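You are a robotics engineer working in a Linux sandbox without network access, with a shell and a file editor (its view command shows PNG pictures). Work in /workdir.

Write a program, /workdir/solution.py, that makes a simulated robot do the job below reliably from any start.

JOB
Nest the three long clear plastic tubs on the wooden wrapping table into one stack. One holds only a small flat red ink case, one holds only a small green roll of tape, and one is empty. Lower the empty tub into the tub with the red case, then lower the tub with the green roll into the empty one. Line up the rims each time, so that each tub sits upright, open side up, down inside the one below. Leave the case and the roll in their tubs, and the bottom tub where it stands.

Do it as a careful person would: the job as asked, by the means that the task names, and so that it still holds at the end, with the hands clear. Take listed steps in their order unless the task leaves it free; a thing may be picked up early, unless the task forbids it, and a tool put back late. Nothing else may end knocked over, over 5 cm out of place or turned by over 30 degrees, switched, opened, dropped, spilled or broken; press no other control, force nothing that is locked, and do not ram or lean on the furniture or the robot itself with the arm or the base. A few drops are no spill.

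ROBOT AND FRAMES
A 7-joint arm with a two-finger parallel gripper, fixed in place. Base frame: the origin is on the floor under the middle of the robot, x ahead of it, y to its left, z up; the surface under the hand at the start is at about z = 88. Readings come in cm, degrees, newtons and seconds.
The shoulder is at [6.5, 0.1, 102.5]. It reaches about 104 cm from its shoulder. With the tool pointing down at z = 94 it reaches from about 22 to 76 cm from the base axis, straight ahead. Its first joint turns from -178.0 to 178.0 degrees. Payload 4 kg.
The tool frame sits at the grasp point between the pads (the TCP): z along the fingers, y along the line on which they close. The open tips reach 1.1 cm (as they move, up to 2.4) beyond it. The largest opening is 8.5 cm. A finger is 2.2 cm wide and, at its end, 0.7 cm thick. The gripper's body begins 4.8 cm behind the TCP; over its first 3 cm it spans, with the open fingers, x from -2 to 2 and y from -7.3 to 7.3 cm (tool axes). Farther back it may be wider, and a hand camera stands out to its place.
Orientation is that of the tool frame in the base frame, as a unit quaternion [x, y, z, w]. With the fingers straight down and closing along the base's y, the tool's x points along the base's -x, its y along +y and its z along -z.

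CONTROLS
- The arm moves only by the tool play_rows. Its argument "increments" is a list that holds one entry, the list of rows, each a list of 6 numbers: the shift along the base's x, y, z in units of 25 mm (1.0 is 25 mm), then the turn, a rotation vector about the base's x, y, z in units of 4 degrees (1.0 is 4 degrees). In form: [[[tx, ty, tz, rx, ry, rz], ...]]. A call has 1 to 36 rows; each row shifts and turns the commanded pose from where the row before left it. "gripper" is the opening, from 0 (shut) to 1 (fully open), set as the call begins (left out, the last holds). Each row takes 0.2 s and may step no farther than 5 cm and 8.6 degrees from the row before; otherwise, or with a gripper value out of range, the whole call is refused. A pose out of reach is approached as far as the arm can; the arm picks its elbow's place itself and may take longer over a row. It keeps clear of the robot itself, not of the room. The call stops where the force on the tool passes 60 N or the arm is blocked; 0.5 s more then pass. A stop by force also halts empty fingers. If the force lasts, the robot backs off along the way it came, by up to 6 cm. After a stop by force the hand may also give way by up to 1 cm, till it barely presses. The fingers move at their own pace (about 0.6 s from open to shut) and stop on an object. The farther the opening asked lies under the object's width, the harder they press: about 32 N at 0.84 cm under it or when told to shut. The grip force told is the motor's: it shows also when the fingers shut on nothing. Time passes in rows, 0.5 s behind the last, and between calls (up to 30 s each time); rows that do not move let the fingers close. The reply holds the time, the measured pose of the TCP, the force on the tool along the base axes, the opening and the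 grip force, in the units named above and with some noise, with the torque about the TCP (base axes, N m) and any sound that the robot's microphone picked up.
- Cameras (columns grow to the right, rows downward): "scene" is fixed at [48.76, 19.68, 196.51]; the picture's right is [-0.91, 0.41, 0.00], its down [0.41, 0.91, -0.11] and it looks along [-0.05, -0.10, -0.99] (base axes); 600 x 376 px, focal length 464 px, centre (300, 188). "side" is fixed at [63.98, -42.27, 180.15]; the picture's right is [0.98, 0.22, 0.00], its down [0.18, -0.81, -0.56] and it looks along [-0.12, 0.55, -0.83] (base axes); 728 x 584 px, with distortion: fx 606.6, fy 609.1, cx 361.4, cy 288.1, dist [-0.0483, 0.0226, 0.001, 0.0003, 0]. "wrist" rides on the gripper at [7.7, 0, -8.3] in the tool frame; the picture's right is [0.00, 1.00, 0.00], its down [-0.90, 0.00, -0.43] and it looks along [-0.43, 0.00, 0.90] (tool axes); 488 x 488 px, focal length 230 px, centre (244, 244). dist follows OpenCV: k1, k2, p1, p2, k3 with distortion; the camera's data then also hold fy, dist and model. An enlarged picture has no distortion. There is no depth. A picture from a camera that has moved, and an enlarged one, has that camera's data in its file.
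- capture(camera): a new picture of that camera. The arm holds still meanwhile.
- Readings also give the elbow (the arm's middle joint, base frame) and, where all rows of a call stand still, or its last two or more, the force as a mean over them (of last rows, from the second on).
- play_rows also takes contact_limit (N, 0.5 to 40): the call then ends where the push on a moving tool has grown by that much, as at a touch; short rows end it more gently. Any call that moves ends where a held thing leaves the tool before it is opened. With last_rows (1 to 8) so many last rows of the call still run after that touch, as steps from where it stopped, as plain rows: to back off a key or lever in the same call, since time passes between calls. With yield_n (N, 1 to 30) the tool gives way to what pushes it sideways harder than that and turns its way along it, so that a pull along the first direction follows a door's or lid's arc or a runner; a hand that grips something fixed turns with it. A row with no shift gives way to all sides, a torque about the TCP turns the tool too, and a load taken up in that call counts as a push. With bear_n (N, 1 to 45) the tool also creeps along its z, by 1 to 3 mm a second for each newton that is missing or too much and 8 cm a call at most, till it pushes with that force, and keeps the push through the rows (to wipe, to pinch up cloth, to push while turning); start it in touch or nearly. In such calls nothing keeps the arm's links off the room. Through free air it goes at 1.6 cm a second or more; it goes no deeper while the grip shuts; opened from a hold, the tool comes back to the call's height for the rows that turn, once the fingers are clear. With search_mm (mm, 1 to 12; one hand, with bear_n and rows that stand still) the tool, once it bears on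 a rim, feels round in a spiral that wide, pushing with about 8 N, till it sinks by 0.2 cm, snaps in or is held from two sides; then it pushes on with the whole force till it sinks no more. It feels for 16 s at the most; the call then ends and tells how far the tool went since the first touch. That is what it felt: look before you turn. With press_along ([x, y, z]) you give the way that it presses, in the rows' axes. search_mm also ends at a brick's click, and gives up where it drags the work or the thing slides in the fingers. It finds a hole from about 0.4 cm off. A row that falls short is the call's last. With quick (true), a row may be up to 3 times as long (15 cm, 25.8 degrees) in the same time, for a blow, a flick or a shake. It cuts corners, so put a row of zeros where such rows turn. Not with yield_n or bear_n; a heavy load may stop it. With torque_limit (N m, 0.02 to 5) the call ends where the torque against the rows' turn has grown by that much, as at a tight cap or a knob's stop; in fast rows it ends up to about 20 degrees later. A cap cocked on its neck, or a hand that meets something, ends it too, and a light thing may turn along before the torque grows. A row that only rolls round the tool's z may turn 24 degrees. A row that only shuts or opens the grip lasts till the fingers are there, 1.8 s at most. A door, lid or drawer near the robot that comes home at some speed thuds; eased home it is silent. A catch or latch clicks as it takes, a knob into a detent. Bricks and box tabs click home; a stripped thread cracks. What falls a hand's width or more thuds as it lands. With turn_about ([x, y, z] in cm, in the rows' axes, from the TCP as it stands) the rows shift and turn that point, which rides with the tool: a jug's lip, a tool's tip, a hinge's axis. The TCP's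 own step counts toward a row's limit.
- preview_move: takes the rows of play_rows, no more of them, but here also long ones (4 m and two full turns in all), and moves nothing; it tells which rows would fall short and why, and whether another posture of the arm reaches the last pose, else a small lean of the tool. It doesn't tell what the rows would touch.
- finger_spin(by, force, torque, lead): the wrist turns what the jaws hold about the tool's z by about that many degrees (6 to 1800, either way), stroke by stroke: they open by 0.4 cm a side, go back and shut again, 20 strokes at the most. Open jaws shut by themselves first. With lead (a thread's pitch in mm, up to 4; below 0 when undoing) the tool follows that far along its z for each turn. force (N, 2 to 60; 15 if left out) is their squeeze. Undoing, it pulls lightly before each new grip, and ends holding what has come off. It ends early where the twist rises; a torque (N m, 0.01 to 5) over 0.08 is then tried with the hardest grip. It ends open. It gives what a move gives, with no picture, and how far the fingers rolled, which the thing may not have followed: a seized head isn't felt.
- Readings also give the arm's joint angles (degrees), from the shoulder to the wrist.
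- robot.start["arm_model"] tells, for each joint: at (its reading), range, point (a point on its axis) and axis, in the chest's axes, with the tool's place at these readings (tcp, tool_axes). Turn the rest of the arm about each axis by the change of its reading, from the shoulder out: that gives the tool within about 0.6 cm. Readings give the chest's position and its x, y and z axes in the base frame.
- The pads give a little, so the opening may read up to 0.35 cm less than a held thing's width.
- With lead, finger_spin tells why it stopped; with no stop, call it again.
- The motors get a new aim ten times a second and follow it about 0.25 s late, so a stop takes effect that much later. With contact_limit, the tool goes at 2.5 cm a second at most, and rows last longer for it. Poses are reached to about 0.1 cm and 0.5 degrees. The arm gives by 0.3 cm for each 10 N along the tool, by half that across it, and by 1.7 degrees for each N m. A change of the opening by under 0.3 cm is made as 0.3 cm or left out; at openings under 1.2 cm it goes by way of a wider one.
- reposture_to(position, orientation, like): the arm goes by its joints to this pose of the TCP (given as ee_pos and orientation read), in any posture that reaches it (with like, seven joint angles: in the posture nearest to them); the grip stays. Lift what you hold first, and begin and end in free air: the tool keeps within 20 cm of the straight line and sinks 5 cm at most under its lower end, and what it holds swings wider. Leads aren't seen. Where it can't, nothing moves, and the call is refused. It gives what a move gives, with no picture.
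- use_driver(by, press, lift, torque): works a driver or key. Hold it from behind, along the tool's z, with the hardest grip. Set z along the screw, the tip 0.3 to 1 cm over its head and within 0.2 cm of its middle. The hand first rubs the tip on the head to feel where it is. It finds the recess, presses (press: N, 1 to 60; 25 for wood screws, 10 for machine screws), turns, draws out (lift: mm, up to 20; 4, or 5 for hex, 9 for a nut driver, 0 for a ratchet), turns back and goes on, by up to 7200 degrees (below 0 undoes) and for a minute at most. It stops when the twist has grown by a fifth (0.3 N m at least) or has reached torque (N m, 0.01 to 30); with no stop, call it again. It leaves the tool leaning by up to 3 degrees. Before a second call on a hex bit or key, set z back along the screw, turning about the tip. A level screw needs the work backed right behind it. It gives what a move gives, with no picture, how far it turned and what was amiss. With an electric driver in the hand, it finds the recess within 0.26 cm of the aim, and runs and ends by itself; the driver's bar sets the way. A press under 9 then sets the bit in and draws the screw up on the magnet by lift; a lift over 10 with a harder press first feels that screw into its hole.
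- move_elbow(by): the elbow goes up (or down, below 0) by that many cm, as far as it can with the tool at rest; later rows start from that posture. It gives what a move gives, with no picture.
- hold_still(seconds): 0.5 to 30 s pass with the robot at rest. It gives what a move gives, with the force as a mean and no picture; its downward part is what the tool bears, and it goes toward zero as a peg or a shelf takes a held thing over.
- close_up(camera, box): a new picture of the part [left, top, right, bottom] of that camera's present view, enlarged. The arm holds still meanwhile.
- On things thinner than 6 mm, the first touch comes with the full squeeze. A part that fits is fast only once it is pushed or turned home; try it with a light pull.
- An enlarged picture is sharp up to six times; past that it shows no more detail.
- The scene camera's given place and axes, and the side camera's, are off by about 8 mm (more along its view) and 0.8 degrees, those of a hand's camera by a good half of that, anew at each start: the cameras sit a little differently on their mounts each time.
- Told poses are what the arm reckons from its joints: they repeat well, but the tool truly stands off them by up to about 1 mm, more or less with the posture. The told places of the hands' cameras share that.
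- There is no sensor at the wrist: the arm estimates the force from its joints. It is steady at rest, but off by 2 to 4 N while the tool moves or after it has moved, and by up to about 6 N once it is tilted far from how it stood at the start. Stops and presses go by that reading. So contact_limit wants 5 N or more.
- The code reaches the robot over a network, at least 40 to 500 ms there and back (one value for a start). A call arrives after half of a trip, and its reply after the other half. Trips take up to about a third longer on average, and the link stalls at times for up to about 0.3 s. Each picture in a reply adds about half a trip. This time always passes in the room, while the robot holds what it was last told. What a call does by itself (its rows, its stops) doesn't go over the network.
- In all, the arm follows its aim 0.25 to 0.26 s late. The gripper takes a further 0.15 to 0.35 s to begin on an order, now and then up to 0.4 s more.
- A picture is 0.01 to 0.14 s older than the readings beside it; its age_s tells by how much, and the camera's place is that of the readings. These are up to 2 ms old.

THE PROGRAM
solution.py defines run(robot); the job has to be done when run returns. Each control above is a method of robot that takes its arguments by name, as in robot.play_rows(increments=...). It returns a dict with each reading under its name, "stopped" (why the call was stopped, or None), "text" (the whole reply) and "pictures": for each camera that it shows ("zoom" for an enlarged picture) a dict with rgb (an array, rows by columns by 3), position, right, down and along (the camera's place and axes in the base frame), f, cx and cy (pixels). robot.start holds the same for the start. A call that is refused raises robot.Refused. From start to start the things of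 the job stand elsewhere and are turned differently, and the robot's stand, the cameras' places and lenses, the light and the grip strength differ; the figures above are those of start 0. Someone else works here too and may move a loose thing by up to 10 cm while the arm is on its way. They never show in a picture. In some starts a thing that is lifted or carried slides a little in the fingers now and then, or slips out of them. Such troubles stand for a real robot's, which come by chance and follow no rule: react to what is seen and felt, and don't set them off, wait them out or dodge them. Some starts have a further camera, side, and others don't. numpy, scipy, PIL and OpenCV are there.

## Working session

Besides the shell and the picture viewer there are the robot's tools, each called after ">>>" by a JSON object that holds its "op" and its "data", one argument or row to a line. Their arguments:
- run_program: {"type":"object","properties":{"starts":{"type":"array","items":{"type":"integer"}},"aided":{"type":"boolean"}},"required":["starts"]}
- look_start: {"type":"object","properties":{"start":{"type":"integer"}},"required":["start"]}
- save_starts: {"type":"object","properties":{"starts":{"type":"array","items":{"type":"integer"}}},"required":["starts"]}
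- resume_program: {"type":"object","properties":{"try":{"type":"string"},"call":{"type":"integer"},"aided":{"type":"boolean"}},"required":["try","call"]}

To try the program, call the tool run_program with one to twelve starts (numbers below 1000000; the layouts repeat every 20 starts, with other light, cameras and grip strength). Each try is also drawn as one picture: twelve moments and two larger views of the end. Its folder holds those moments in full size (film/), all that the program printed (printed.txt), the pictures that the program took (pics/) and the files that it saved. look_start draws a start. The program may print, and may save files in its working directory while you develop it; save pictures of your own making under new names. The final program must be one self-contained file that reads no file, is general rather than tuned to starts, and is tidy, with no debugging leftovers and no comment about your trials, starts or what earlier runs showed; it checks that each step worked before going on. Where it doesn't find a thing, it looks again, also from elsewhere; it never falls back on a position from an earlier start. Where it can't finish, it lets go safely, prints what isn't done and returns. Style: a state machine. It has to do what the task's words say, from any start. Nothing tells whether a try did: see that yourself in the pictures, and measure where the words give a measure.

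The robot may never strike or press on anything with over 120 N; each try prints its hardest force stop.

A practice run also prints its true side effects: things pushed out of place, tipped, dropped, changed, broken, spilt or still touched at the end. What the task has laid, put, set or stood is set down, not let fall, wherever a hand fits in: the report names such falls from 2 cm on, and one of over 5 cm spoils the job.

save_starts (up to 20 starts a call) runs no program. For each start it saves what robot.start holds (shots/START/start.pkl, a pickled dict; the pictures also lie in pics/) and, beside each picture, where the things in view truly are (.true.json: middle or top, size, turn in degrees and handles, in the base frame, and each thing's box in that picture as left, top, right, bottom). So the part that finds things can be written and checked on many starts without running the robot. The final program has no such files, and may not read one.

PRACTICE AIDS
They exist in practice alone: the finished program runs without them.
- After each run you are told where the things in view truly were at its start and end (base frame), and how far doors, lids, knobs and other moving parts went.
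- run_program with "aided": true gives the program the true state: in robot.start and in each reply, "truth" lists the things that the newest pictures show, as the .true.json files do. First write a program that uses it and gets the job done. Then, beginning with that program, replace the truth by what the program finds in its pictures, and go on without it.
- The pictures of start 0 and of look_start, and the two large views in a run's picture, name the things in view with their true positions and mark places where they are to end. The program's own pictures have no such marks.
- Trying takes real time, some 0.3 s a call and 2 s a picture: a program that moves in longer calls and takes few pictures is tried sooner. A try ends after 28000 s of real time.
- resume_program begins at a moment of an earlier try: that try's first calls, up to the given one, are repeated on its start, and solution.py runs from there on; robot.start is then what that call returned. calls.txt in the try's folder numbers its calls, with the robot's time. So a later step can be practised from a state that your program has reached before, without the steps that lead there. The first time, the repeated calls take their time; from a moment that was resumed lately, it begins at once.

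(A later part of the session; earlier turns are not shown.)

>>> {"op": "run_program", "data": {
  "starts": [21,23,24,27,28,29,30,41,43,44,47,48],
  "aided": true
}}

```text
start 21: the program ran to its end; ended at 118 s after 106 calls; force stops 0; side effects: none; picture: runs/014_start21/film.png
truly, at the start (base frame, cm): felt tote middle [71.3, -8.4, 94.5], turned -46.0 degrees; scrap tote top [48.2, 20.2, 88.5], turned 42.0 degrees; lace tote middle [32.5, 32.5, 94.5], turned -135.0 degrees; felt tote top [71.3, -8.4, 88.5], turned -46.0 degrees; scrap tote middle [48.2, 20.2, 94.5], turned 42.0 degrees; ink case middle [48.2, 20.2, 89.4], turned 42.0 degrees; paper tape roll middle [32.5, 32.5, 89.3], turned -135.0 degrees; fuse packet middle [68.5, 43.9, 118.2], turned 36.0 degrees; spare key packet middle [68.5, 43.9, 104.4], turned 171.0 degrees; glue stick middle [12.0, 38.9, 92.8], turned 135.0 degrees; screw eyes drawer middle [70.3, 45.7, 114.1], slid to 0.0 (shut 0.0, open 10.5); staples drawer middle [70.3, 45.7, 109.5], slid to 0.0 (shut 0.0, open 10.5); knobs drawer middle [65.2, 50.8, 114.1], slid to 0.0 (shut 0.0, open 10.5); clips drawer middle [65.2, 50.8, 109.5], slid to 0.0 (shut 0.0, open 10.5); fuses drawer middle [70.3, 45.7, 118.7], slid to 0.0 (shut 0.0, open 10.5); spare keys drawer middle [70.3, 45.7, 104.9], slid to 0.0 (shut 0.0, open 10.5)
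truly, at the end (base frame, cm): felt tote middle [48.0, 20.1, 99.9], turned 42.0 degrees; scrap tote top [48.0, 20.1, 88.5], turned 42.0 degrees; lace tote middle [48.0, 20.1, 105.4], turned -138.0 degrees; felt tote top [48.0, 20.1, 93.9], turned 42.0 degrees; paper tape roll middle [48.0, 20.1, 100.2], turned -138.0 degrees; scrap tote middle [48.0, 20.1, 94.5], turned 42.0 degrees; ribbon reel middle [65.7, 39.3, 146.4], turned -50.0 degrees; fuse packet middle [68.5, 43.9, 118.2], turned 36.0 degrees; ink case middle [48.0, 20.1, 89.4], turned 42.0 degrees; washers drawer middle [70.3, 45.7, 123.3], slid to 0.0 (shut 0.0, open 10.5); fuses drawer middle [70.3, 45.7, 118.7], slid to 0.0 (shut 0.0, open 10.5); screws drawer middle [65.2, 50.8, 123.3], slid to -0.0 (shut 0.0, open 10.5); ribbon reel middle [60.1, 48.1, 145.9], turned -50.0 degrees; key rings drawer middle [65.2, 50.8, 118.7], slid to 0.0 (shut 0.0, open 10.5); ribbon reel middle [74.3, 33.1, 147.0], turned -48.0 degrees; screw eyes drawer middle [70.3, 45.7, 114.1], slid to 0.0 (shut 0.0, open 10.5)
truly, parts that move: screw eyes drawer slides from 0 (shut) to 105 (open) mm: 0 at the start, 0 to 0 on the way, 0 at the end; staples drawer slides from 0 (shut) to 105 (open) mm: 0 at the start, 0 to 0 on the way, 0 at the end; knobs drawer slides from 0 (shut) to 105 (open) mm: 0 at the start, 0 to 0 on the way, 0 at the end; clips drawer slides from 0 (shut) to 105 (open) mm: 0 at the start, 0 to 0 on the way, 0 at the end; fuses drawer slides from 0 (shut) to 105 (open) mm: 0 at the start, 0 to 0 on the way, 0 at the end; spare keys drawer slides from 0 (shut) to 105 (open) mm: 0 at the start, 0 to 0 on the way, 0 at the end; washers drawer slides from 0 (shut) to 105 (open) mm: 0 at the start, 0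 to 0 on the way, 0 at the end; key rings drawer slides from 0 (shut) to 105 (open) mm: 0 at the start, 0 to 0 on the way, 0 at the end
The three tubs are nested.

start 23: the program ran to its end; ended at 163 s after 129 calls; force stops 0; side effects: none; picture: runs/014_start23/film.png
truly, at the start (base frame, cm): felt tote middle [69.6, -7.4, 94.5], turned -173.0 degrees; scrap tote top [46.7, 18.4, 88.5], turned -135.0 degrees; lace tote middle [32.0, 35.6, 94.5], turned 52.0 degrees; felt tote top [69.6, -7.4, 88.5], turned -173.0 degrees; scrap tote middle [46.7, 18.4, 94.5], turned -135.0 degrees; ink case middle [46.7, 18.4, 89.4], turned -135.0 degrees; paper tape roll middle [32.0, 35.6, 89.3], turned 52.0 degrees
truly, at the end (base frame, cm): felt tote middle [46.6, 18.3, 99.9], turned -135.0 degrees; scrap tote top [46.6, 18.3, 88.5], turned -135.0 degrees; lace tote middle [46.6, 18.3, 105.4], turned 45.0 degrees; felt tote top [46.6, 18.3, 93.9], turned -135.0 degrees; paper tape roll middle [46.6, 18.4, 100.2], turned 45.0 degrees; scrap tote middle [46.6, 18.3, 94.5], turned -135.0 degrees; ink case middle [46.6, 18.3, 89.4], turned -135.0 degrees; ribbon reel middle [62.1, 42.8, 146.4], turned -50.0 degrees; washers drawer middle [66.8, 49.2, 123.3], slid to 0.0 (shut 0.0, open 10.5); fuses drawer middle [66.8, 49.2, 118.7], slid to 0.0 (shut 0.0, open 10.5); ear wire packet middle [80.3, 32.2, 118.2], turned 9.0 degrees; ribbon reel middle [56.5, 51.6, 145.9], turned -50.0 degrees; screws drawer middle [61.7, 54.3, 123.3], slid to -0.0 (shut 0.0, open 10.5); screw eyes drawer middle [66.8, 49.2, 114.1], slid to 0.0 (shut 0.0, open 10.5); key rings drawer middle [61.7, 54.3, 118.7], slid to 0.0 (shut 0.0, open 10.5); wire packet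 middle [80.3, 32.2, 113.6], turned 63.0 degrees
truly, parts that move: hand vacuum power button slides from 0 (shut) to 2 (open) mm: -0 at the start, -0 to -0 on the way, -0 at the end; ear wires drawer slides from 0 (shut) to 105 (open) mm: 0 at the start, 0 to 0 on the way, 0 at the end; wood beads drawer slides from 0 (shut) to 105 (open) mm: 0 at the start, 0 to 0 on the way, 0 at the end; wire drawer slides from 0 (shut) to 105 (open) mm: -0 at the start, -0 to -0 on the way, -0 at the end; pom poms drawer slides from 0 (shut) to 105 (open) mm: 0 at the start, 0 to 0 on the way, 0 at the end; head pins drawer slides from 0 (shut) to 105 (open) mm: 0 at the start, 0 to 0 on the way, 0 at the end; screw eyes drawer slides from 0 (shut) to 105 (open) mm: 0 at the start, 0 to 0 on the way, 0 at the end; fuses drawer slides from 0 (shut) to 105 (open) mm: 0 at the start, 0 to 0 on the way, 0 at the end
The three tubs are nested.

start 24: the program ran to its end; ended at 143 s after 124 calls; force stops 0; side effects: none; picture: runs/014_start24/film.png
truly, at the start (base frame, cm): felt tote middle [67.9, -2.8, 94.5], turned -135.0 degrees; scrap tote top [49.2, 11.9, 88.5], turned 62.0 degrees; lace tote middle [32.5, 32.5, 94.5], turned -135.0 degrees; felt tote top [67.9, -2.8, 88.5], turned -135.0 degrees; scrap tote middle [49.2, 11.9, 94.5], turned 62.0 degrees; ink case middle [49.2, 11.9, 89.4], turned 62.0 degrees; paper tape roll middle [32.5, 32.5, 89.3], turned -135.0 degrees
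truly, at the end (base frame, cm): felt tote middle [49.1, 11.9, 100.0], turned -118.0 degrees; scrap tote top [49.2, 11.9, 88.5], turned 62.0 degrees; lace tote middle [49.1, 11.9, 105.4], turned -118.0 degrees; felt tote top [49.2, 11.9, 93.9], turned -118.0 degrees; paper tape roll middle [49.2, 11.9, 100.2], turned -118.0 degrees; scrap tote middle [49.2, 11.9, 94.5], turned 62.0 degrees; ink case middle [49.2, 11.9, 89.4], turned 62.0 degrees; ribbon reel middle [65.7, 39.3, 146.4], turned -50.0 degrees; ribbon reel middle [74.3, 33.1, 147.0], turned -48.0 degrees; ribbon reel middle [79.6, 25.6, 146.4], turned -44.0 degrees; washers drawer middle [70.3, 45.7, 123.3], slid to 0.0 (shut 0.0, open 10.5); fuses drawer middle [70.3, 45.7, 118.7], slid to 0.0 (shut 0.0, open 10.5)
truly, parts that move: hand vacuum power button slides from 0 (shut) to 2 (open) mm: -0 at the start, -0 to -0 on the way, -0 at the end; wire drawer slides from 0 (shut) to 105 (open) mm: -0 at the start, -0 to -0 on the way, -0 at the end; ear wires drawer slides from 0 (shut) to 105 (open) mm: 0 at the start, 0 to 0 on the way, 0 at the end; cones drawer slides from 0 (shut) to 105 (open) mm: 0 at the start, 0 to 0 on the way, 0 at the end; head pins drawer slides from 0 (shut) to 105 (open) mm: 0 at the start, 0 to 0 on the way, 0 at the end; pom poms drawer slides from 0 (shut) to 105 (open) mm: 0 at the start, 0 to 0 on the way, 0 at the end; wood beads drawer slides from 0 (shut) to 105 (open) mm: 0 at the start, 0 to 0 on the way, 0 at the end; screw eyes drawer slides from 0 (shut) to 105 (open) mm: 0 at the start, 0 to 0 on the way, 0 at the end
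The three tubs are nested.

start 27: the program ran to its end; ended at 145 s after 106 calls; force stops 0; side effects: none; picture: runs/014_start27/film.png
truly, at the start (base frame, cm): felt tote middle [59.7, -5.0, 94.5], turned 29.0 degrees; scrap tote top [36.7, 24.1, 88.5], turned -133.0 degrees; lace tote middle [21.9, 36.1, 94.5], turned -135.0 degrees; felt tote top [59.7, -5.0, 88.5], turned 29.0 degrees; scrap tote middle [36.7, 24.1, 94.5], turned -133.0 degrees; ink case middle [36.7, 24.1, 89.4], turned -133.0 degrees; paper tape roll middle [21.9, 36.1, 89.3], turned -135.0 degrees; fuses drawer middle [59.7, 49.2, 118.7], slid to 0.0 (shut 0.0, open 10.5); screw eyes drawer middle [59.7, 49.2, 114.1], slid to 0.0 (shut 0.0, open 10.5); ribbon reel middle [55.1, 42.8, 146.4], turned -50.0 degrees; clips drawer middle [54.6, 54.3, 109.5], slid to 0.0 (shut 0.0, open 10.5); spare keys drawer middle [59.7, 49.2, 104.9], slid to 0.0 (shut 0.0, open 10.5); rivets drawer middle [54.6, 54.3, 104.9], slid to 0.0 (shut 0.0, open 10.5); ribbon reel middle [49.5, 51.6, 145.9], turned -50.0 degrees; ribbon reel middle [63.7, 36.7, 147.0], turned -48.0 degrees; ribbon reel middle [41.3, 56.4, 146.4], turned -43.0 degrees
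truly, at the end (base frame, cm): felt tote middle [36.7, 24.0, 99.9], turned 47.0 degrees; scrap tote top [36.7, 24.0, 88.5], turned -133.0 degrees; lace tote middle [36.6, 24.1, 105.4], turned -133.0 degrees; felt tote top [36.7, 24.0, 93.9], turned 47.0 degrees; paper tape roll middle [36.6, 24.1, 100.2], turned -133.0 degrees; scrap tote middle [36.7, 24.0, 94.5], turned -133.0 degrees; ribbon reel middle [55.1, 42.8, 146.4], turned -50.0 degrees; ink case middle [36.7, 24.0, 89.4], turned -133.0 degrees; ribbon reel middle [49.5, 51.6, 145.9], turned -50.0 degrees; ribbon reel middle [63.7, 36.7, 147.0], turned -48.0 degrees; ribbon reel middle [41.3, 56.4, 146.4], turned -43.0 degrees; ribbon reel middle [68.9, 29.1, 146.4], turned -44.0 degrees
truly, parts that move: fuses drawer slides from 0 (shut) to 105 (open) mm: 0 at the start, 0 to 0 on the way, 0 at the end; screw eyes drawer slides from 0 (shut) to 105 (open) mm: 0 at the start, 0 to 0 on the way, 0 at the end; clips drawer slides from 0 (shut) to 105 (open) mm: 0 at the start, 0 to 0 on the way, 0 at the end; spare keys drawer slides from 0 (shut) to 105 (open) mm: 0 at the start, 0 to 0 on the way, 0 at the end; rivets drawer slides from 0 (shut) to 105 (open) mm: 0 at the start, 0 to 0 on the way, 0 at the end; pegs drawer slides from 0 (shut) to 105 (open) mm: 0 at the start, 0 to 0 on the way, 0 at the end; staples drawer slides from 0 (shut) to 105 (open) mm: 0 at the start, 0 to 0 on the way, 0 at the end; dowels drawer slides from 0 (shut) to 105 (open) mm: 0 at the start, 0 to 0 on the way, 0 at the end
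The three tubs are nested.

start 28: the program ran to its end; ended at 127 s after 107 calls; force stops 0; side effects: none; picture: runs/014_start28/film.png
truly, at the start (base frame, cm): felt tote middle [73.5, -4.0, 94.5], turned 65.0 degrees; scrap tote top [50.2, 21.9, 88.5], turned -135.0 degrees; lace tote middle [32.7, 36.5, 94.5], turned 43.0 degrees; felt tote top [73.5, -4.0, 88.5], turned 65.0 degrees; scrap tote middle [50.2, 21.9, 94.5], turned -135.0 degrees; ink case middle [50.2, 21.9, 89.4], turned -135.0 degrees
truly, at the end (base frame, cm): felt tote middle [50.1, 21.7, 100.0], turned 45.0 degrees; scrap tote top [50.1, 21.7, 88.5], turned -135.0 degrees; lace tote middle [50.0, 21.8, 105.4], turned 45.0 degrees; felt tote top [50.1, 21.7, 93.9], turned 45.0 degrees; paper tape roll middle [51.3, 19.7, 100.2], turned 35.0 degrees; scrap tote middle [50.1, 21.7, 94.5], turned -135.0 degrees; ink case middle [50.1, 21.7, 89.4], turned -135.0 degrees; ribbon reel middle [65.7, 46.4, 146.4], turned -50.0 degrees; ribbon reel middle [74.3, 40.2, 147.0], turned -48.0 degrees; washers drawer middle [70.3, 52.8, 123.3], slid to 0.0 (shut 0.0, open 10.5); ribbon reel middle [79.6, 32.7, 146.4], turned -44.0 degrees; fuses drawer middle [70.3, 52.8, 118.7], slid to 0.0 (shut 0.0, open 10.5); ribbon reel middle [60.1, 55.2, 145.9], turned -50.0 degrees; screws drawer middle [65.2, 57.8, 123.3], slid to -0.0 (shut 0.0, open 10.5); screw eyes drawer middle [70.3, 52.8, 114.1], slid to 0.0 (shut 0.0, open 10.5); key rings drawer middle [65.2, 57.8, 118.7], slid to 0.0 (shut 0.0, open 10.5)
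truly, parts that move: hand vacuum power button slides from 0 (shut) to 2 (open) mm: -0 at the start, -0 to -0 on the way, -0 at the end; screw eyes drawer slides from 0 (shut) to 105 (open) mm: 0 at the start, 0 to 0 on the way, 0 at the end; fuses drawer slides from 0 (shut) to 105 (open) mm: 0 at the start, 0 to 0 on the way, 0 at the end; staples drawer slides from 0 (shut) to 105 (open) mm: 0 at the start, 0 to 0 on the way, 0 at the end; washers drawer slides from 0 (shut) to 105 (open) mm: 0 at the start, 0 to 0 on the way, 0 at the end; spare keys drawer slides from 0 (shut) to 105 (open) mm: 0 at the start, 0 to 0 on the way, 0 at the end; knobs drawer slides from 0 (shut) to 105 (open) mm: 0 at the start, 0 to 0 on the way, 0 at the end; key rings drawer slides from 0 (shut) to 105 (open) mm: 0 at the start, 0 to 0 on the way, 0 at the end
The three tubs are nested.

start 29: the program ran to its end; ended at 137 s after 108 calls; force stops 0; side effects: none; picture: runs/014_start29/film.png
truly, at the start (base frame, cm): felt tote middle [68.7, -10.2, 94.5], turned 54.0 degrees; scrap tote top [46.7, 18.4, 88.5], turned -135.0 degrees; lace tote middle [31.0, 34.3, 94.5], turned -130.0 degrees; felt tote top [68.7, -10.2, 88.5], turned 54.0 degrees; scrap tote middle [46.7, 18.4, 94.5], turned -135.0 degrees
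truly, at the end (base frame, cm): felt tote middle [46.6, 18.3, 99.9], turned 45.0 degrees; scrap tote top [46.7, 18.3, 88.5], turned -135.0 degrees; lace tote middle [46.6, 18.3, 105.4], turned -135.0 degrees; felt tote top [46.7, 18.3, 93.9], turned 45.0 degrees; paper tape roll middle [46.6, 18.3, 100.2], turned -135.0 degrees; scrap tote middle [46.7, 18.3, 94.5], turned -135.0 degrees; ink case middle [46.7, 18.3, 89.4], turned -135.0 degrees; ribbon reel middle [62.1, 42.8, 146.4], turned -50.0 degrees; ribbon reel middle [70.8, 36.7, 147.0], turned -48.0 degrees; washers drawer middle [66.8, 49.2, 123.3], slid to 0.0 (shut 0.0, open 10.5); ribbon reel middle [76.0, 29.1, 146.4], turned -44.0 degrees; fuses drawer middle [66.8, 49.2, 118.7], slid to 0.0 (shut 0.0, open 10.5); screws drawer middle [61.7, 54.3, 123.3], slid to -0.0 (shut 0.0, open 10.5); ribbon reel middle [56.5, 51.6, 145.9], turned -50.0 degrees; screw eyes drawer middle [66.8, 49.2, 114.1], slid to 0.0 (shut 0.0, open 10.5); key rings drawer middle [61.7, 54.3, 118.7], slid to 0.0 (shut 0.0, open 10.5)
truly, parts that move: screw eyes drawer slides from 0 (shut) to 105 (open) mm: 0 at the start, 0 to 0 on the way, 0 at the end; fuses drawer slides from 0 (shut) to 105 (open) mm: 0 at the start, 0 to 0 on the way, 0 at the end; staples drawer slides from 0 (shut) to 105 (open) mm: 0 at the start, 0 to 0 on the way, 0 at the end; washers drawer slides from 0 (shut) to 105 (open) mm: 0 at the start, 0 to 0 on the way, 0 at the end; knobs drawer slides from 0 (shut) to 105 (open) mm: 0 at the start, 0 to 0 on the way, 0 at the end; key rings drawer slides from 0 (shut) to 105 (open) mm: 0 at the start, 0 to 0 on the way, 0 at the end; spare keys drawer slides from 0 (shut) to 105 (open) mm: 0 at the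 start, 0 to 0 on the way, 0 at the end; hinges drawer slides from 0 (shut) to 105 (open) mm: -0 at the start, -0 to -0 on the way, -0 at the end
The three tubs are nested.

start 30: the program ran to its end; ended at 134 s after 117 calls; force stops 0; side effects: none; picture: runs/014_start30/film.png
truly, at the start (base frame, cm): felt tote middle [72.1, -5.9, 94.5], turned -53.0 degrees; scrap tote top [52.5, 14.2, 88.5], turned -133.0 degrees; lace tote middle [29.0, 36.1, 94.5], turned -135.0 degrees; felt tote top [72.1, -5.9, 88.5], turned -53.0 degrees; scrap tote middle [52.5, 14.2, 94.5], turned -133.0 degrees; ink case middle [52.5, 14.2, 89.4], turned -133.0 degrees; paper tape roll middle [29.0, 36.1, 89.3], turned -135.0 degrees; staples drawer middle [66.8, 49.2, 109.5], slid to 0.0 (shut 0.0, open 10.5); screw eyes drawer middle [66.8, 49.2, 114.1], slid to 0.0 (shut 0.0, open 10.5); spare keys drawer middle [66.8, 49.2, 104.9], slid to 0.0 (shut 0.0, open 10.5); fuses drawer middle [66.8, 49.2, 118.7], slid to 0.0 (shut 0.0, open 10.5); clips drawer middle [61.7, 54.3, 109.5], slid to 0.0 (shut 0.0, open 10.5); knobs drawer middle [61.7, 54.3, 114.1], slid to 0.0 (shut 0.0, open 10.5); washers drawer middle [66.8, 49.2, 123.3], slid to 0.0 (shut 0.0, open 10.5); rivets drawer middle [61.7, 54.3, 104.9], slid to 0.0 (shut 0.0, open 10.5); key rings drawer middle [61.7, 54.3, 118.7], slid to 0.0 (shut 0.0, open 10.5)
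truly, at the end (base frame, cm): felt tote middle [52.5, 14.2, 100.0], turned 47.0 degrees; scrap tote top [52.5, 14.2, 88.5], turned -133.0 degrees; lace tote middle [52.5, 14.2, 105.4], turned -133.0 degrees; felt tote top [52.5, 14.2, 93.9], turned 47.0 degrees; paper tape roll middle [52.5, 14.2, 100.2], turned -133.0 degrees; scrap tote middle [52.5, 14.2, 94.5], turned -133.0 degrees; ink case middle [52.5, 14.2, 89.4], turned -133.0 degrees; ribbon reel middle [76.0, 29.1, 146.4], turned -44.0 degrees; ribbon reel middle [62.1, 42.8, 146.4], turned -50.0 degrees; ribbon reel middle [70.8, 36.7, 147.0], turned -48.0 degrees; wood beads drawer middle [82.0, 33.9, 123.3], slid to 0.0 (shut 0.0, open 10.5); ear wires drawer middle [82.0, 33.9, 118.7], slid to 0.0 (shut 0.0, open 10.5); washers drawer middle [66.8, 49.2, 123.3], slid to 0.0 (shut 0.0, open 10.5); fuses drawer middle [66.8, 49.2, 118.7], slid to 0.0 (shut 0.0, open 10.5); wire drawer middle [82.0, 33.9, 114.1], slid to -0.0 (shut 0.0, open 10.5); glass beads drawer middle [87.1, 28.9, 123.3], slid to 0.0 (shut 0.0, open 10.5)
truly, parts that move: staples drawer slides from 0 (shut) to 105 (open) mm: 0 at the start, 0 to 0 on the way, 0 at the end; screw eyes drawer slides from 0 (shut) to 105 (open) mm: 0 at the start, 0 to 0 on the way, 0 at the end; spare keys drawer slides from 0 (shut) to 105 (open) mm: 0 at the start, 0 to 0 on the way, 0 at the end; fuses drawer slides from 0 (shut) to 105 (open) mm: 0 at the start, 0 to 0 on the way, 0 at the end; clips drawer slides from 0 (shut) to 105 (open) mm: 0 at the start, 0 to 0 on the way, 0 at the end; knobs drawer slides from 0 (shut) to 105 (open) mm: 0 at the start, 0 to 0 on the way, 0 at the end; washers drawer slides from 0 (shut) to 105 (open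) mm: 0 at the start, 0 to 0 on the way, 0 at the end; rivets drawer slides from 0 (shut) to 105 (open) mm: 0 at the start, 0 to 0 on the way, 0 at the end
The three tubs are nested.

start 41: the program ran to its end; ended at 141 s after 125 calls; force stops 0; side effects: none; picture: runs/014_start41/film.png
truly, at the start (base frame, cm): felt tote middle [71.3, -8.4, 94.5], turned -46.0 degrees; scrap tote top [48.2, 20.2, 88.5], turned 42.0 degrees; lace tote middle [32.5, 32.5, 94.5], turned -135.0 degrees; felt tote top [71.3, -8.4, 88.5], turned -46.0 degrees; glue stick middle [12.0, 38.9, 92.8], turned 135.0 degrees; paper tape roll middle [32.5, 32.5, 89.3], turned -135.0 degrees; scrap tote middle [48.2, 20.2, 94.5], turned 42.0 degrees; ink case middle [48.2, 20.2, 89.4], turned 42.0 degrees; brush glass middle [5.0, 51.6, 92.6], turned 135.0 degrees; water jug middle [32.5, 62.2, 98.5], turned -65.0 degrees; art brush middle [19.1, 57.3, 88.5], turned 145.0 degrees
truly, at the end (base frame, cm): felt tote middle [48.1, 20.1, 99.9], turned 42.0 degrees; scrap tote top [48.1, 20.1, 88.5], turned 42.0 degrees; lace tote middle [48.1, 20.1, 105.4], turned -138.0 degrees; felt tote top [48.1, 20.1, 93.9], turned 42.0 degrees; paper tape roll middle [48.1, 20.1, 100.2], turned -138.0 degrees; scrap tote middle [48.1, 20.1, 94.5], turned 42.0 degrees; ribbon reel middle [65.7, 39.3, 146.4], turned -50.0 degrees; ink case middle [48.1, 20.1, 89.4], turned 42.0 degrees; ribbon reel middle [60.1, 48.1, 145.9], turned -50.0 degrees; ribbon reel middle [74.3, 33.1, 147.0], turned -48.0 degrees; screw eyes drawer middle [70.3, 45.7, 114.1], slid to 0.0 (shut 0.0, open 10.5); knobs drawer middle [65.2, 50.8, 114.1], slid to 0.0 (shut 0.0, open 10.5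); staples drawer middle [70.3, 45.7, 109.5], slid to 0.0 (shut 0.0, open 10.5); ribbon reel middle [79.6, 25.6, 146.4], turned -44.0 degrees; clips drawer middle [65.2, 50.8, 109.5], slid to 0.0 (shut 0.0, open 10.5); spare keys drawer middle [70.3, 45.7, 104.9], slid to 0.0 (shut 0.0, open 10.5)
truly, parts that move: hinges drawer slides from 0 (shut) to 105 (open) mm: -0 at the start, -0 to -0 on the way, -0 at the end; corks drawer slides from 0 (shut) to 105 (open) mm: 0 at the start, 0 to 0 on the way, 0 at the end; dowels drawer slides from 0 (shut) to 105 (open) mm: 0 at the start, 0 to 0 on the way, 0 at the end; knobs drawer slides from 0 (shut) to 105 (open) mm: 0 at the start, 0 to 0 on the way, 0 at the end; chains drawer slides from 0 (shut) to 105 (open) mm: -0 at the start, -0 to -0 on the way, -0 at the end; pegs drawer slides from 0 (shut) to 105 (open) mm: 0 at the start, 0 to 0 on the way, 0 at the end; clips drawer slides from 0 (shut) to 105 (open) mm: 0 at the start, 0 to 0 on the way, 0 at the end; bumpers drawer slides from 0 (shut) to 105 (open) mm: 0 at the start, 0 to 0 on the way, 0 at the end
The three tubs are nested.

start 43: the program ran to its end; ended at 197 s after 161 calls; force stops 0; side effects: none; picture: runs/014_start43/film.png
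truly, at the start (base frame, cm): felt tote middle [69.6, -7.4, 94.5], turned -173.0 degrees; scrap tote top [46.7, 18.4, 88.5], turned -135.0 degrees; lace tote middle [32.0, 35.6, 94.5], turned 52.0 degrees; felt tote top [69.6, -7.4, 88.5], turned -173.0 degrees; scrap tote middle [46.7, 18.4, 94.5], turned -135.0 degrees; ink case middle [46.7, 18.4, 89.4], turned -135.0 degrees
truly, at the end (base frame, cm): felt tote middle [46.5, 18.2, 99.9], turned -135.0 degrees; scrap tote top [46.5, 18.2, 88.5], turned -135.0 degrees; lace tote middle [46.5, 18.2, 105.4], turned 45.0 degrees; felt tote top [46.5, 18.2, 93.9], turned -135.0 degrees; paper tape roll middle [46.5, 18.2, 100.2], turned 45.0 degrees; scrap tote middle [46.5, 18.2, 94.5], turned -135.0 degrees; ink case middle [46.5, 18.2, 89.4], turned -135.0 degrees; ribbon reel middle [62.1, 42.8, 146.4], turned -50.0 degrees; ribbon reel middle [70.8, 36.7, 147.0], turned -48.0 degrees; washers drawer middle [66.8, 49.2, 123.3], slid to 0.0 (shut 0.0, open 10.5); ribbon reel middle [76.0, 29.1, 146.4], turned -44.0 degrees; fuses drawer middle [66.8, 49.2, 118.7], slid to 0.0 (shut 0.0, open 10.5); ribbon reel middle [56.5, 51.6, 145.9], turned -50.0 degrees; screws drawer middle [61.7, 54.3, 123.3], slid to -0.0 (shut 0.0, open 10.5); screw eyes drawer middle [66.8, 49.2, 114.1], slid to 0.0 (shut 0.0, open 10.5); key rings drawer middle [61.7, 54.3, 118.7], slid to 0.0 (shut 0.0, open 10.5)
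truly, parts that move: hand vacuum power button slides from 0 (shut) to 2 (open) mm: -0 at the start, -0 to -0 on the way, -0 at the end; screw eyes drawer slides from 0 (shut) to 105 (open) mm: 0 at the start, 0 to 0 on the way, 0 at the end; fuses drawer slides from 0 (shut) to 105 (open) mm: 0 at the start, 0 to 0 on the way, 0 at the end; staples drawer slides from 0 (shut) to 105 (open) mm: 0 at the start, 0 to 0 on the way, 0 at the end; washers drawer slides from 0 (shut) to 105 (open) mm: 0 at the start, 0 to 0 on the way, 0 at the end; spare keys drawer slides from 0 (shut) to 105 (open) mm: 0 at the start, 0 to 0 on the way, 0 at the end; knobs drawer slides from 0 (shut) to 105 (open) mm: 0 at the start, 0 to 0 on the way, 0 at the end; key rings drawer slides from 0 (shut) to 105 (open) mm: 0 at the start, 0 to 0 on the way, 0 at the end
The three tubs are nested.

start 44: the program ran to its end; ended at 169 s after 139 calls; force stops 0; side effects: none; picture: runs/014_start44/film.png
truly, at the start (base frame, cm): felt tote middle [67.9, -2.8, 94.5], turned -135.0 degrees; scrap tote top [49.2, 11.9, 88.5], turned 62.0 degrees; lace tote middle [32.5, 32.5, 94.5], turned -135.0 degrees; felt tote top [67.9, -2.8, 88.5], turned -135.0 degrees; glue stick middle [12.0, 38.9, 92.8], turned 135.0 degrees; paper tape roll middle [32.5, 32.5, 89.3], turned -135.0 degrees; brush glass middle [5.0, 51.6, 92.6], turned 135.0 degrees; art brush middle [19.1, 57.3, 88.5], turned 145.0 degrees; water jug middle [32.5, 62.2, 98.5], turned -65.0 degrees; scrap tote middle [49.2, 11.9, 94.5], turned 62.0 degrees; lid middle [-4.9, 58.7, 97.9], turned 135.0 degrees; ink case middle [49.2, 11.9, 89.4], turned 62.0 degrees; paste jar middle [-4.9, 58.7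, 93.1], turned 135.0 degrees
truly, at the end (base frame, cm): felt tote middle [49.2, 11.7, 99.9], turned -118.0 degrees; scrap tote top [49.2, 11.7, 88.5], turned 62.0 degrees; lace tote middle [49.2, 11.7, 105.4], turned -118.0 degrees; felt tote top [49.2, 11.7, 93.9], turned -118.0 degrees; paper tape roll middle [50.5, 10.7, 100.2], turned -124.0 degrees; scrap tote middle [49.2, 11.7, 94.5], turned 62.0 degrees; ink case middle [49.2, 11.7, 89.4], turned 62.0 degrees; ribbon reel middle [65.7, 39.3, 146.4], turned -50.0 degrees; ribbon reel middle [74.3, 33.1, 147.0], turned -48.0 degrees; washers drawer middle [70.3, 45.7, 123.3], slid to 0.0 (shut 0.0, open 10.5); fuses drawer middle [70.3, 45.7, 118.7], slid to 0.0 (shut 0.0, open 10.5)
truly, parts that move: nuts drawer slides from 0 (shut) to 105 (open) mm: 0 at the start, 0 to 0 on the way, 0 at the end; tacks drawer slides from 0 (shut) to 105 (open) mm: 0 at the start, 0 to 0 on the way, 0 at the end; anchors drawer slides from 0 (shut) to 105 (open) mm: -0 at the start, -0 to -0 on the way, -0 at the end; picture hooks drawer slides from 0 (shut) to 105 (open) mm: 0 at the start, 0 to 0 on the way, 0 at the end; cable ties drawer slides from 0 (shut) to 105 (open) mm: 0 at the start, 0 to 0 on the way, 0 at the end; bulbs drawer slides from 0 (shut) to 105 (open) mm: 0 at the start, 0 to 0 on the way, 0 at the end; springs drawer slides from 0 (shut) to 105 (open) mm: -0 at the start, -0 to -0 on the way, -0 at the end; corks drawer slides from 0 (shut) to 105 (open) mm: 0 at the start, 0 to 0 on the way, 0 at the end
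The three tubs are nested.

start 47: the program ran to its end; ended at 117 s after 106 calls; force stops 0; side effects: none; picture: runs/014_start47/film.png
truly, at the start (base frame, cm): felt tote middle [59.7, -5.0, 94.5], turned 29.0 degrees; scrap tote top [36.7, 24.1, 88.5], turned -133.0 degrees; lace tote middle [21.9, 36.1, 94.5], turned -135.0 degrees; felt tote top [59.7, -5.0, 88.5], turned 29.0 degrees; scrap tote middle [36.7, 24.1, 94.5], turned -133.0 degrees; ink case middle [36.7, 24.1, 89.4], turned -133.0 degrees
truly, at the end (base frame, cm): felt tote middle [36.6, 24.0, 99.9], turned 47.0 degrees; scrap tote top [36.6, 24.0, 88.5], turned -133.0 degrees; lace tote middle [36.5, 24.0, 105.4], turned -133.0 degrees; felt tote top [36.6, 24.0, 93.9], turned 47.0 degrees; paper tape roll middle [36.6, 24.0, 100.2], turned -133.0 degrees; scrap tote middle [36.6, 24.0, 94.5], turned -133.0 degrees; ribbon reel middle [55.1, 42.8, 146.4], turned -50.0 degrees; fuse packet middle [57.9, 47.4, 118.2], turned 36.0 degrees; screw packet middle [52.8, 52.5, 122.8], turned -18.0 degrees; washers drawer middle [59.7, 49.2, 123.3], slid to 0.0 (shut 0.0, open 10.5); ink case middle [36.6, 24.0, 89.4], turned -133.0 degrees; fuses drawer middle [59.7, 49.2, 118.7], slid to 0.0 (shut 0.0, open 10.5); ribbon reel middle [49.5, 51.6, 145.9], turned -50.0 degrees; screws drawer middle [54.6, 54.3, 123.3], slid to -0.0 (shut 0.0, open 10.5); ribbon reel middle [63.7, 36.7, 147.0], turned -48.0 degrees; key rings drawer middle [54.6, 54.3, 118.7], slid to 0.0 (shut 0.0, open 10.5)
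truly, parts that move: hand vacuum power button slides from 0 (shut) to 2 (open) mm: -0 at the start, -0 to -0 on the way, -0 at the end; head pins drawer slides from 0 (shut) to 105 (open) mm: 0 at the start, 0 to 0 on the way, 0 at the end; glass beads drawer slides from 0 (shut) to 105 (open) mm: 0 at the start, 0 to 0 on the way, 0 at the end; cones drawer slides from 0 (shut) to 105 (open) mm: 0 at the start, 0 to 0 on the way, 0 at the end; ear wires drawer slides from 0 (shut) to 105 (open) mm: 0 at the start, 0 to 0 on the way, 0 at the end; wood beads drawer slides from 0 (shut) to 105 (open) mm: 0 at the start, 0 to 0 on the way, 0 at the end; crimps drawer slides from 0 (shut) to 105 (open) mm: 0 at the start, 0 to 0 on the way, 0 at the end; wire drawer slides from 0 (shut) to 105 (open) mm: -0 at the start, -0 to -0 on the way, -0 at the end
The three tubs are nested.

start 48: the program ran to its end; ended at 154 s after 123 calls; force stops 0; side effects: none; picture: runs/014_start48/film.png
truly, at the start (base frame, cm): felt tote middle [73.5, -4.0, 94.5], turned 65.0 degrees; scrap tote top [50.2, 21.9, 88.5], turned -135.0 degrees; lace tote middle [32.7, 36.5, 94.5], turned 43.0 degrees; felt tote top [73.5, -4.0, 88.5], turned 65.0 degrees; scrap tote middle [50.2, 21.9, 94.5], turned -135.0 degrees; ink case middle [50.2, 21.9, 89.4], turned -135.0 degrees
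truly, at the end (base frame, cm): felt tote middle [50.2, 21.8, 100.0], turned 45.0 degrees; scrap tote top [50.2, 21.8, 88.5], turned -135.0 degrees; lace tote middle [50.2, 21.8, 105.4], turned 45.0 degrees; felt tote top [50.2, 21.8, 93.9], turned 45.0 degrees; paper tape roll middle [50.8, 20.8, 100.2], turned 41.0 degrees; scrap tote middle [50.2, 21.8, 94.5], turned -135.0 degrees; ink case middle [50.2, 21.8, 89.4], turned -135.0 degrees; washers drawer middle [70.3, 52.8, 123.3], slid to 0.0 (shut 0.0, open 10.5); fuses drawer middle [70.3, 52.8, 118.7], slid to 0.0 (shut 0.0, open 10.5); ear wire packet middle [83.8, 35.7, 118.2], turned 9.0 degrees; screws drawer middle [65.2, 57.8, 123.3], slid to -0.0 (shut 0.0, open 10.5); screw eyes drawer middle [70.3, 52.8, 114.1], slid to 0.0 (shut 0.0, open 10.5); wire packet middle [83.8, 35.7, 113.6], turned 63.0 degrees; key rings drawer middle [65.2, 57.8, 118.7], slid to 0.0 (shut 0.0, open 10.5); wood beads drawer middle [85.6, 37.5, 123.3], slid to 0.0 (shut 0.0, open 10.5); ear wires drawer middle [85.6, 37.5, 118.7], slid to 0.0 (shut 0.0, open 10.5)
truly, parts that move: hand vacuum power button slides from 0 (shut) to 2 (open) mm: -0 at the start, -0 to -0 on the way, -0 at the end; screw eyes drawer slides from 0 (shut) to 105 (open) mm: 0 at the start, 0 to 0 on the way, 0 at the end; fuses drawer slides from 0 (shut) to 105 (open) mm: 0 at the start, 0 to 0 on the way, 0 at the end; staples drawer slides from 0 (shut) to 105 (open) mm: 0 at the start, 0 to 0 on the way, 0 at the end; washers drawer slides from 0 (shut) to 105 (open) mm: 0 at the start, 0 to 0 on the way, 0 at the end; spare keys drawer slides from 0 (shut) to 105 (open) mm: 0 at the start, 0 to 0 on the way, 0 at the end; hinges drawer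 slides from 0 (shut) to 105 (open) mm: -0 at the start, -0 to -0 on the way, -0 at the end; felt pads drawer slides from 0 (shut) to 105 (open) mm: 0 at the start, 0 to 0 on the way, 0 at the end
The three tubs are nested.
```

```bash
cd /workdir && python3 dev/summ.py 014; for s in 43 23 44; do echo == $s; grep -n -A1 -E "STATE (lost|put_back|withdraw|search)" runs/014_start$s/log.txt | cut -c1-200; done
```

```text
014_start21 118s Sv Ca f a g l c A A e s r v f a g l c A A e s r v | -0.2,0.1,0 -0.1,0.1,0 | slide 0.1 -0.0 | dz 5.4 10.9 red moved 0.2 []  
014_start23 163s Sv Ca f a g l c A A e s r v f a g l c A A e s r v | 0.1,-0.0,0 -0.1,-0.1,0 | slide 0.6 1.8 | dz 5.4 10.9 red moved 0.1 []  
014_start24 143s Sv Ca f a(10,0) f a g l c A A e s r v f a g l c A A e s r v | -0.2,-0.1,-1 -0.2,0.1,0 | slide 0.0 -0.0 | dz 5.5 10.9 red moved 0.0 []  
014_start27 145s Sv Ca f a g l c A A e s r v f a(20,0) g l c A A e s r v | 0.1,-0.0,-1 0.1,-0.1,1 | slide -0.1 -0.1 | dz 5.4 10.9 red moved 0.1 []  
014_start28 127s Sv Ca f a g l c A A e s r v f a g l c A A e s r v | 0.3,-0.0,-1 0.0,-0.1,1 | slide -0.1 0.8 | dz 5.5 10.9 red moved 0.2 []  
014_start29 137s Sv Ca f a g l c A A e s r v f a g l c A A e s r v | 0.1,0.1,0 0.0,-0.1,0 | slide 0.0 -0.0 | dz 5.4 10.9 red moved 0.1 []  
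014_start30 134s Sv Ca f a f a g l c A A e s r v f a g l c A A e s r v | 0.2,0.1,0 0.1,0.1,1 | slide -0.1 1.5 | dz 5.5 10.9 red moved 0.0 []  
014_start41 141s Sv Ca f a g l LOST f a g l c A A e s r v f a g l c A A e s r v | -0.1,-0.1,0 -0.1,0.1,0 | slide -0.0 2.0 0.1 | dz 5.4 10.9 red moved 0.1 []  
014_start43 197s Sv Ca f a g l c A A e s r v f a g l c A A e s r v | 0.1,-0.0,-1 0.1,-0.1,0 | slide 0.7 0.1 | dz 5.4 10.9 red moved 0.3 []  
014_start44 169s Sv Ca f a(10,0) f a g l c A A e s r v f a g l LOST f a g l c A A e s r v | -0.2,-0.1,0 -0.0,-0.1,0 | slide 0.1 0.1 0.0 | dz 5.4 10.9 red moved 0.2 []  
014_start47 117s Sv Ca f a g l c A A e s r v f a(20,0) g l c A A e s r v | 0.0,0.0,-1 0.0,0.0,0 | slide 0.4 -0.0 | dz 5.4 10.9 red moved 0.1 []  
014_start48 154s Sv Ca f a g l c A A e s r v f a g l LOST f a g l c A A e s r v | 0.1,0.1,0 0.1,0.1,1 | slide 1.0 1.0 0.4 | dz 5.5 10.9 red moved 0.1 []  
== 43
== 23
== 44
131:STATE lost 
132-   96 play 118.1 [26.71, 38.36, 102.98] F [-0.7, 0.7, 1.6] w 2.59 [43, 5, -34, 113, 33, 43, -50]  
```

```bash
cd /workdir && for s in 41 44 48; do echo == $s; n=$(grep -n "STATE lost" runs/014_start$s/log.txt | cut -d: -f1); sed -n "$((n-10)),$((n+14))p" runs/014_start$s/log.txt | cut -c1-220; done; cat runs/014_start44/printed.txt
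```

```text
== 41
      locate 1 [ 71.3  -8.2 101. ] -46.6 46 1.0   empty err [ 0.19 -0.12 -0.  ] 0.6 tilt 0.0/0
STATE grasp 
   39 play 51.2 [65.47, -13.72, 98.96] F [0.0, -0.4, 2.3] w 0.41 [10, 28, 23, 90, 7, 37, -45]  
        truth {'empty': ([71.5, -8.3, 94.5], -47.0, 0)}
STATE lift 
   40 play 52.4 [65.38, -13.78, 103.0] F [-0.7, -0.3, -1.9] w 0.41 [10, 25, 23, 86, 6, 43, -43]  
        truth {'empty': ([71.5, -8.3, 98.6], -47.0, 1)}
      locate_held 3 [ 71.3  -8.4 105.1] -46.8 431 0.54 [0.23, 0.41, 0.74] [ 0.1  0.   0.   0.6  0.2 -0.2] empty err [ 0.1   0.07 -0.03] -0.2 tilt 0.8/1
   44 play 55.3 [65.37, -13.57, 117.43] F [0.3, 0.1, 1.0] w 0.0 [8, 23, 22, 63, 6, 68, -38] stopped in row 8: the held thing left the tool; the commanded pose is now the measured one ['heard: thud']
        truth {'empty': ([70.7, -6.5, 94.5], -46.0, 0)}
STATE lost 
   45 play 56.7 [65.34, -13.58, 117.47] F [-0.1, 0.6, 1.8] w 2.59 [8, 22, 22, 64, 6, 68, -38]  
   46 play 58.5 [65.33, -13.56, 125.4] F [0.2, 1.2, 0.8] w 2.59 [5, 26, 22, 44, 3, 85, -35]  
        truth {'roll': ([97.5, 8.3, 145.8], -42.0, 0)}
   47 play 60.3 [65.34, -13.57, 125.37] F [0.2, 1.4, 1.3] w 8.51 [5, 26, 22, 44, 3, 85, -35]  
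STATE find_source 
   49 play 63.0 [55.64, -6.19, 113.06] F [-0.7, 0.5, 0.9] w 8.51 [4, 4, 12, 94, -2, 52, 3]  
      locate 1 [ 70.6  -6.4 101. ] -46.5 135 0.99   empty err [ 0.14 -0.04 -0.  ] 0.5 tilt 0.0/0
STATE plan 
STATE approach Way(source_flip=0, stack_flip=0, side=-1, pitch=30, lean=0)
   52 play 66.3 [64.83, -11.95, 112.86] F [-0.3, 0.5, 2.0] w 3.89 [11, 21, 21, 74, 9, 60, -43]  
      locate 1 [ 70.7  -6.3 101. ] -46.4 91 0.98   empty err [ 0.15 -0.09 -0.  ] 0.4 tilt 0.0/0
   54 play 67.7 [64.81, -11.88, 105.57] F [0.3, -1.9, 1.5] w 3.89 [11, 23, 21, 84, 9, 48, -46]  
      locate 1 [ 70.6  -6.3 101. ] -46.5 101 0.98   empty err [ 0.17 -0.04 -0.  ] 0.5 tilt 0.0/0
   56 play 71.3 [64.82, -11.88, 99.0] F [0.1, 0.3, 1.5] w 3.89 [11, 27, 22, 92, 9, 36, -48]  
== 44
   90 play 109.6 [26.78, 38.33, 105.58] F [-0.5, -1.3, 1.3] w 3.8 [42, 3, -34, 111, 30, 46, -46]  
      locate 1 [ 32.5  32.7 101. ] 45.0 84 0.91   green err [-0.13 -0.15  0.  ] 0.0 tilt 0.0/0
   92 play 113.5 [26.79, 38.54, 99.0] F [0.1, 0.3, 0.7] w 3.8 [45, 9, -32, 118, 42, 37, -60]  
      locate 1 [ 32.5  32.7 101. ] 44.9 50 1.0   green err [-0.15 -0.14  0.  ] 0.1 tilt 0.0/0
STATE grasp 
   94 play 115.4 [26.81, 38.52, 99.01] F [0.5, -0.4, 1.5] w 0.4 [45, 9, -32, 119, 42, 37, -60]  
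        truth {'green': ([32.5, 32.6, 94.5], -135.0, 0), 'roll': ([32.5, 32.6, 89.3], -135.0, 0)}
STATE lift 
   95 play 116.6 [26.69, 38.41, 102.96] F [0.1, 0.6, -2.4] w 1.08 [42, 5, -34, 114, 32, 42, -50]  
        truth {'green': ([32.1, 33.3, 97.1], -132.0, 9), 'roll': ([31.5, 33.9, 91.9], -132.0, 9)}
STATE lost 
   96 play 118.1 [26.71, 38.36, 102.98] F [-0.7, 0.7, 1.6] w 2.59 [43, 5, -34, 113, 33, 43, -50]  
        truth {'green': ([32.2, 32.8, 94.5], -135.0, 0), 'roll': ([33.2, 31.4, 89.3], -141.0, 0)}
   97 play 120.0 [26.73, 38.37, 110.98] F [-0.8, 0.1, 0.8] w 2.59 [40, 1, -34, 102, 23, 55, -37]  
   98 play 121.8 [26.73, 38.39, 110.97] F [-0.6, 0.2, 0.8] w 8.51 [40, 1, -34, 102, 23, 55, -37]  
STATE find_source 
   100 play 124.2 [28.51, 28.9, 118.43] F [0.3, 0.6, 0.9] w 8.51 [30, 1, -23, 81, 2, 88, -8]  
      locate 1 [ 32.3  33.  101. ] 45.0 145 0.98   green err [-0.23 -0.07  0.  ] -0.0 tilt 0.0/0
STATE plan 
STATE approach Way(source_flip=0, stack_flip=0, side=1, pitch=30, lean=0)
   103 play 127.8 [26.69, 38.74, 118.36] F [-0.2, 0.2, 1.5] w 3.83 [40, 0, -34, 90, 19, 67, -31]  
      locate 1 [ 32.2  33.  101. ] 45.1 97 0.93   green err [-0.13 -0.09  0.  ] -0.1 tilt 0.0/0
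   105 play 130.0 [26.45, 38.71, 105.48] F [-1.5, -0.4, 1.4] w 3.83 [42, 4, -35, 110, 30, 47, -47]  
      locate 1 [ 32.2  32.9 101. ] 45.0 80 0.89   green err [-0.11 -0.1   0.  ] 0.0 tilt 0.0/0
   107 play 134.5 [26.4, 38.63, 99.04] F [-0.2, 1.2, 2.2] w 3.83 [46, 9, -33, 119, 43, 38, -63]  
== 48
   74 play 96.5 [27.23, 42.19, 105.53] F [0.1, 0.9, 0.9] w 3.82 [42, 10, -39, 104, 36, 51, -55]  
      locate 1 [ 32.6  36.3 101. ] 43.0 95 0.93   green err [ 0.17  0.09 -0.  ] 0.0 tilt 0.0/0
   76 play 100.3 [27.12, 42.19, 98.89] F [0.0, 0.9, 0.5] w 3.82 [46, 16, -38, 112, 48, 44, -69]  
      locate 1 [ 32.6  36.3 101. ] 43.0 47 1.0   green err [ 0.16  0.06 -0.  ] 0.0 tilt 0.0/0
STATE grasp 
   78 play 102.1 [27.13, 42.17, 98.9] F [0.2, -0.1, 0.5] w 0.39 [45, 16, -38, 112, 48, 44, -69]  
        truth {'green': ([32.8, 36.3, 94.5], 43.0, 0), 'roll': ([32.8, 36.3, 89.3], 43.0, 0)}
STATE lift 
   79 play 103.4 [27.04, 42.28, 103.11] F [0.9, 0.7, -3.7] w 1.09 [42, 12, -40, 107, 41, 49, -60]  
        truth {'green': ([32.4, 37.1, 97.3], 44.0, 9), 'roll': ([31.8, 37.7, 92.2], 44.0, 9)}
STATE lost 
   80 play 104.8 [27.11, 42.2, 103.08] F [0.9, 0.5, -0.1] w 2.61 [43, 12, -40, 107, 41, 48, -60]  
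        truth {'green': ([32.9, 36.4, 94.5], 42.0, 0), 'roll': ([33.5, 35.4, 89.3], 38.0, 0)}
   81 play 106.7 [27.14, 42.21, 111.17] F [-0.4, -0.2, 0.0] w 2.61 [40, 8, -42, 96, 32, 60, -48]  
   82 play 108.2 [27.14, 42.23, 110.99] F [-0.4, -0.4, 0.4] w 8.5 [40, 8, -42, 96, 32, 59, -48]  
STATE find_source 
   84 play 110.4 [28.87, 32.4, 118.57] F [-0.1, 1.7, 0.1] w 8.5 [24, 6, -37, 77, 6, 88, -11]  
      locate 1 [ 33.   36.3 101. ] 42.5 148 0.97   green err [0.01 0.11 0.  ] -0.5 tilt 0.0/0
STATE plan 
STATE approach Way(source_flip=0, stack_flip=0, side=1, pitch=30, lean=0)
   87 play 113.4 [27.61, 42.3, 118.32] F [-0.8, 0.4, 0.0] w 3.78 [40, 8, -41, 83, 28, 72, -40]  
      locate 1 [ 32.9  36.3 101. ] 42.6 104 1.0   green err [0.07 0.13 0.  ] -0.6 tilt 0.0/0
   89 play 116.2 [27.56, 42.17, 105.62] F [1.0, 1.2, -0.3] w 3.78 [42, 11, -39, 104, 36, 52, -54]  
      locate 1 [ 32.9  36.2 101. ] 42.7 98 0.95   green err [ 0.13  0.09 -0.  ] -0.7 tilt 0.0/0
   91 play 120.0 [27.32, 42.16, 99.04] F [0.2, 1.2, 0.3] w 3.78 [47, 15, -35, 112, 48, 43, -68]  
The three tubs are nested.
```

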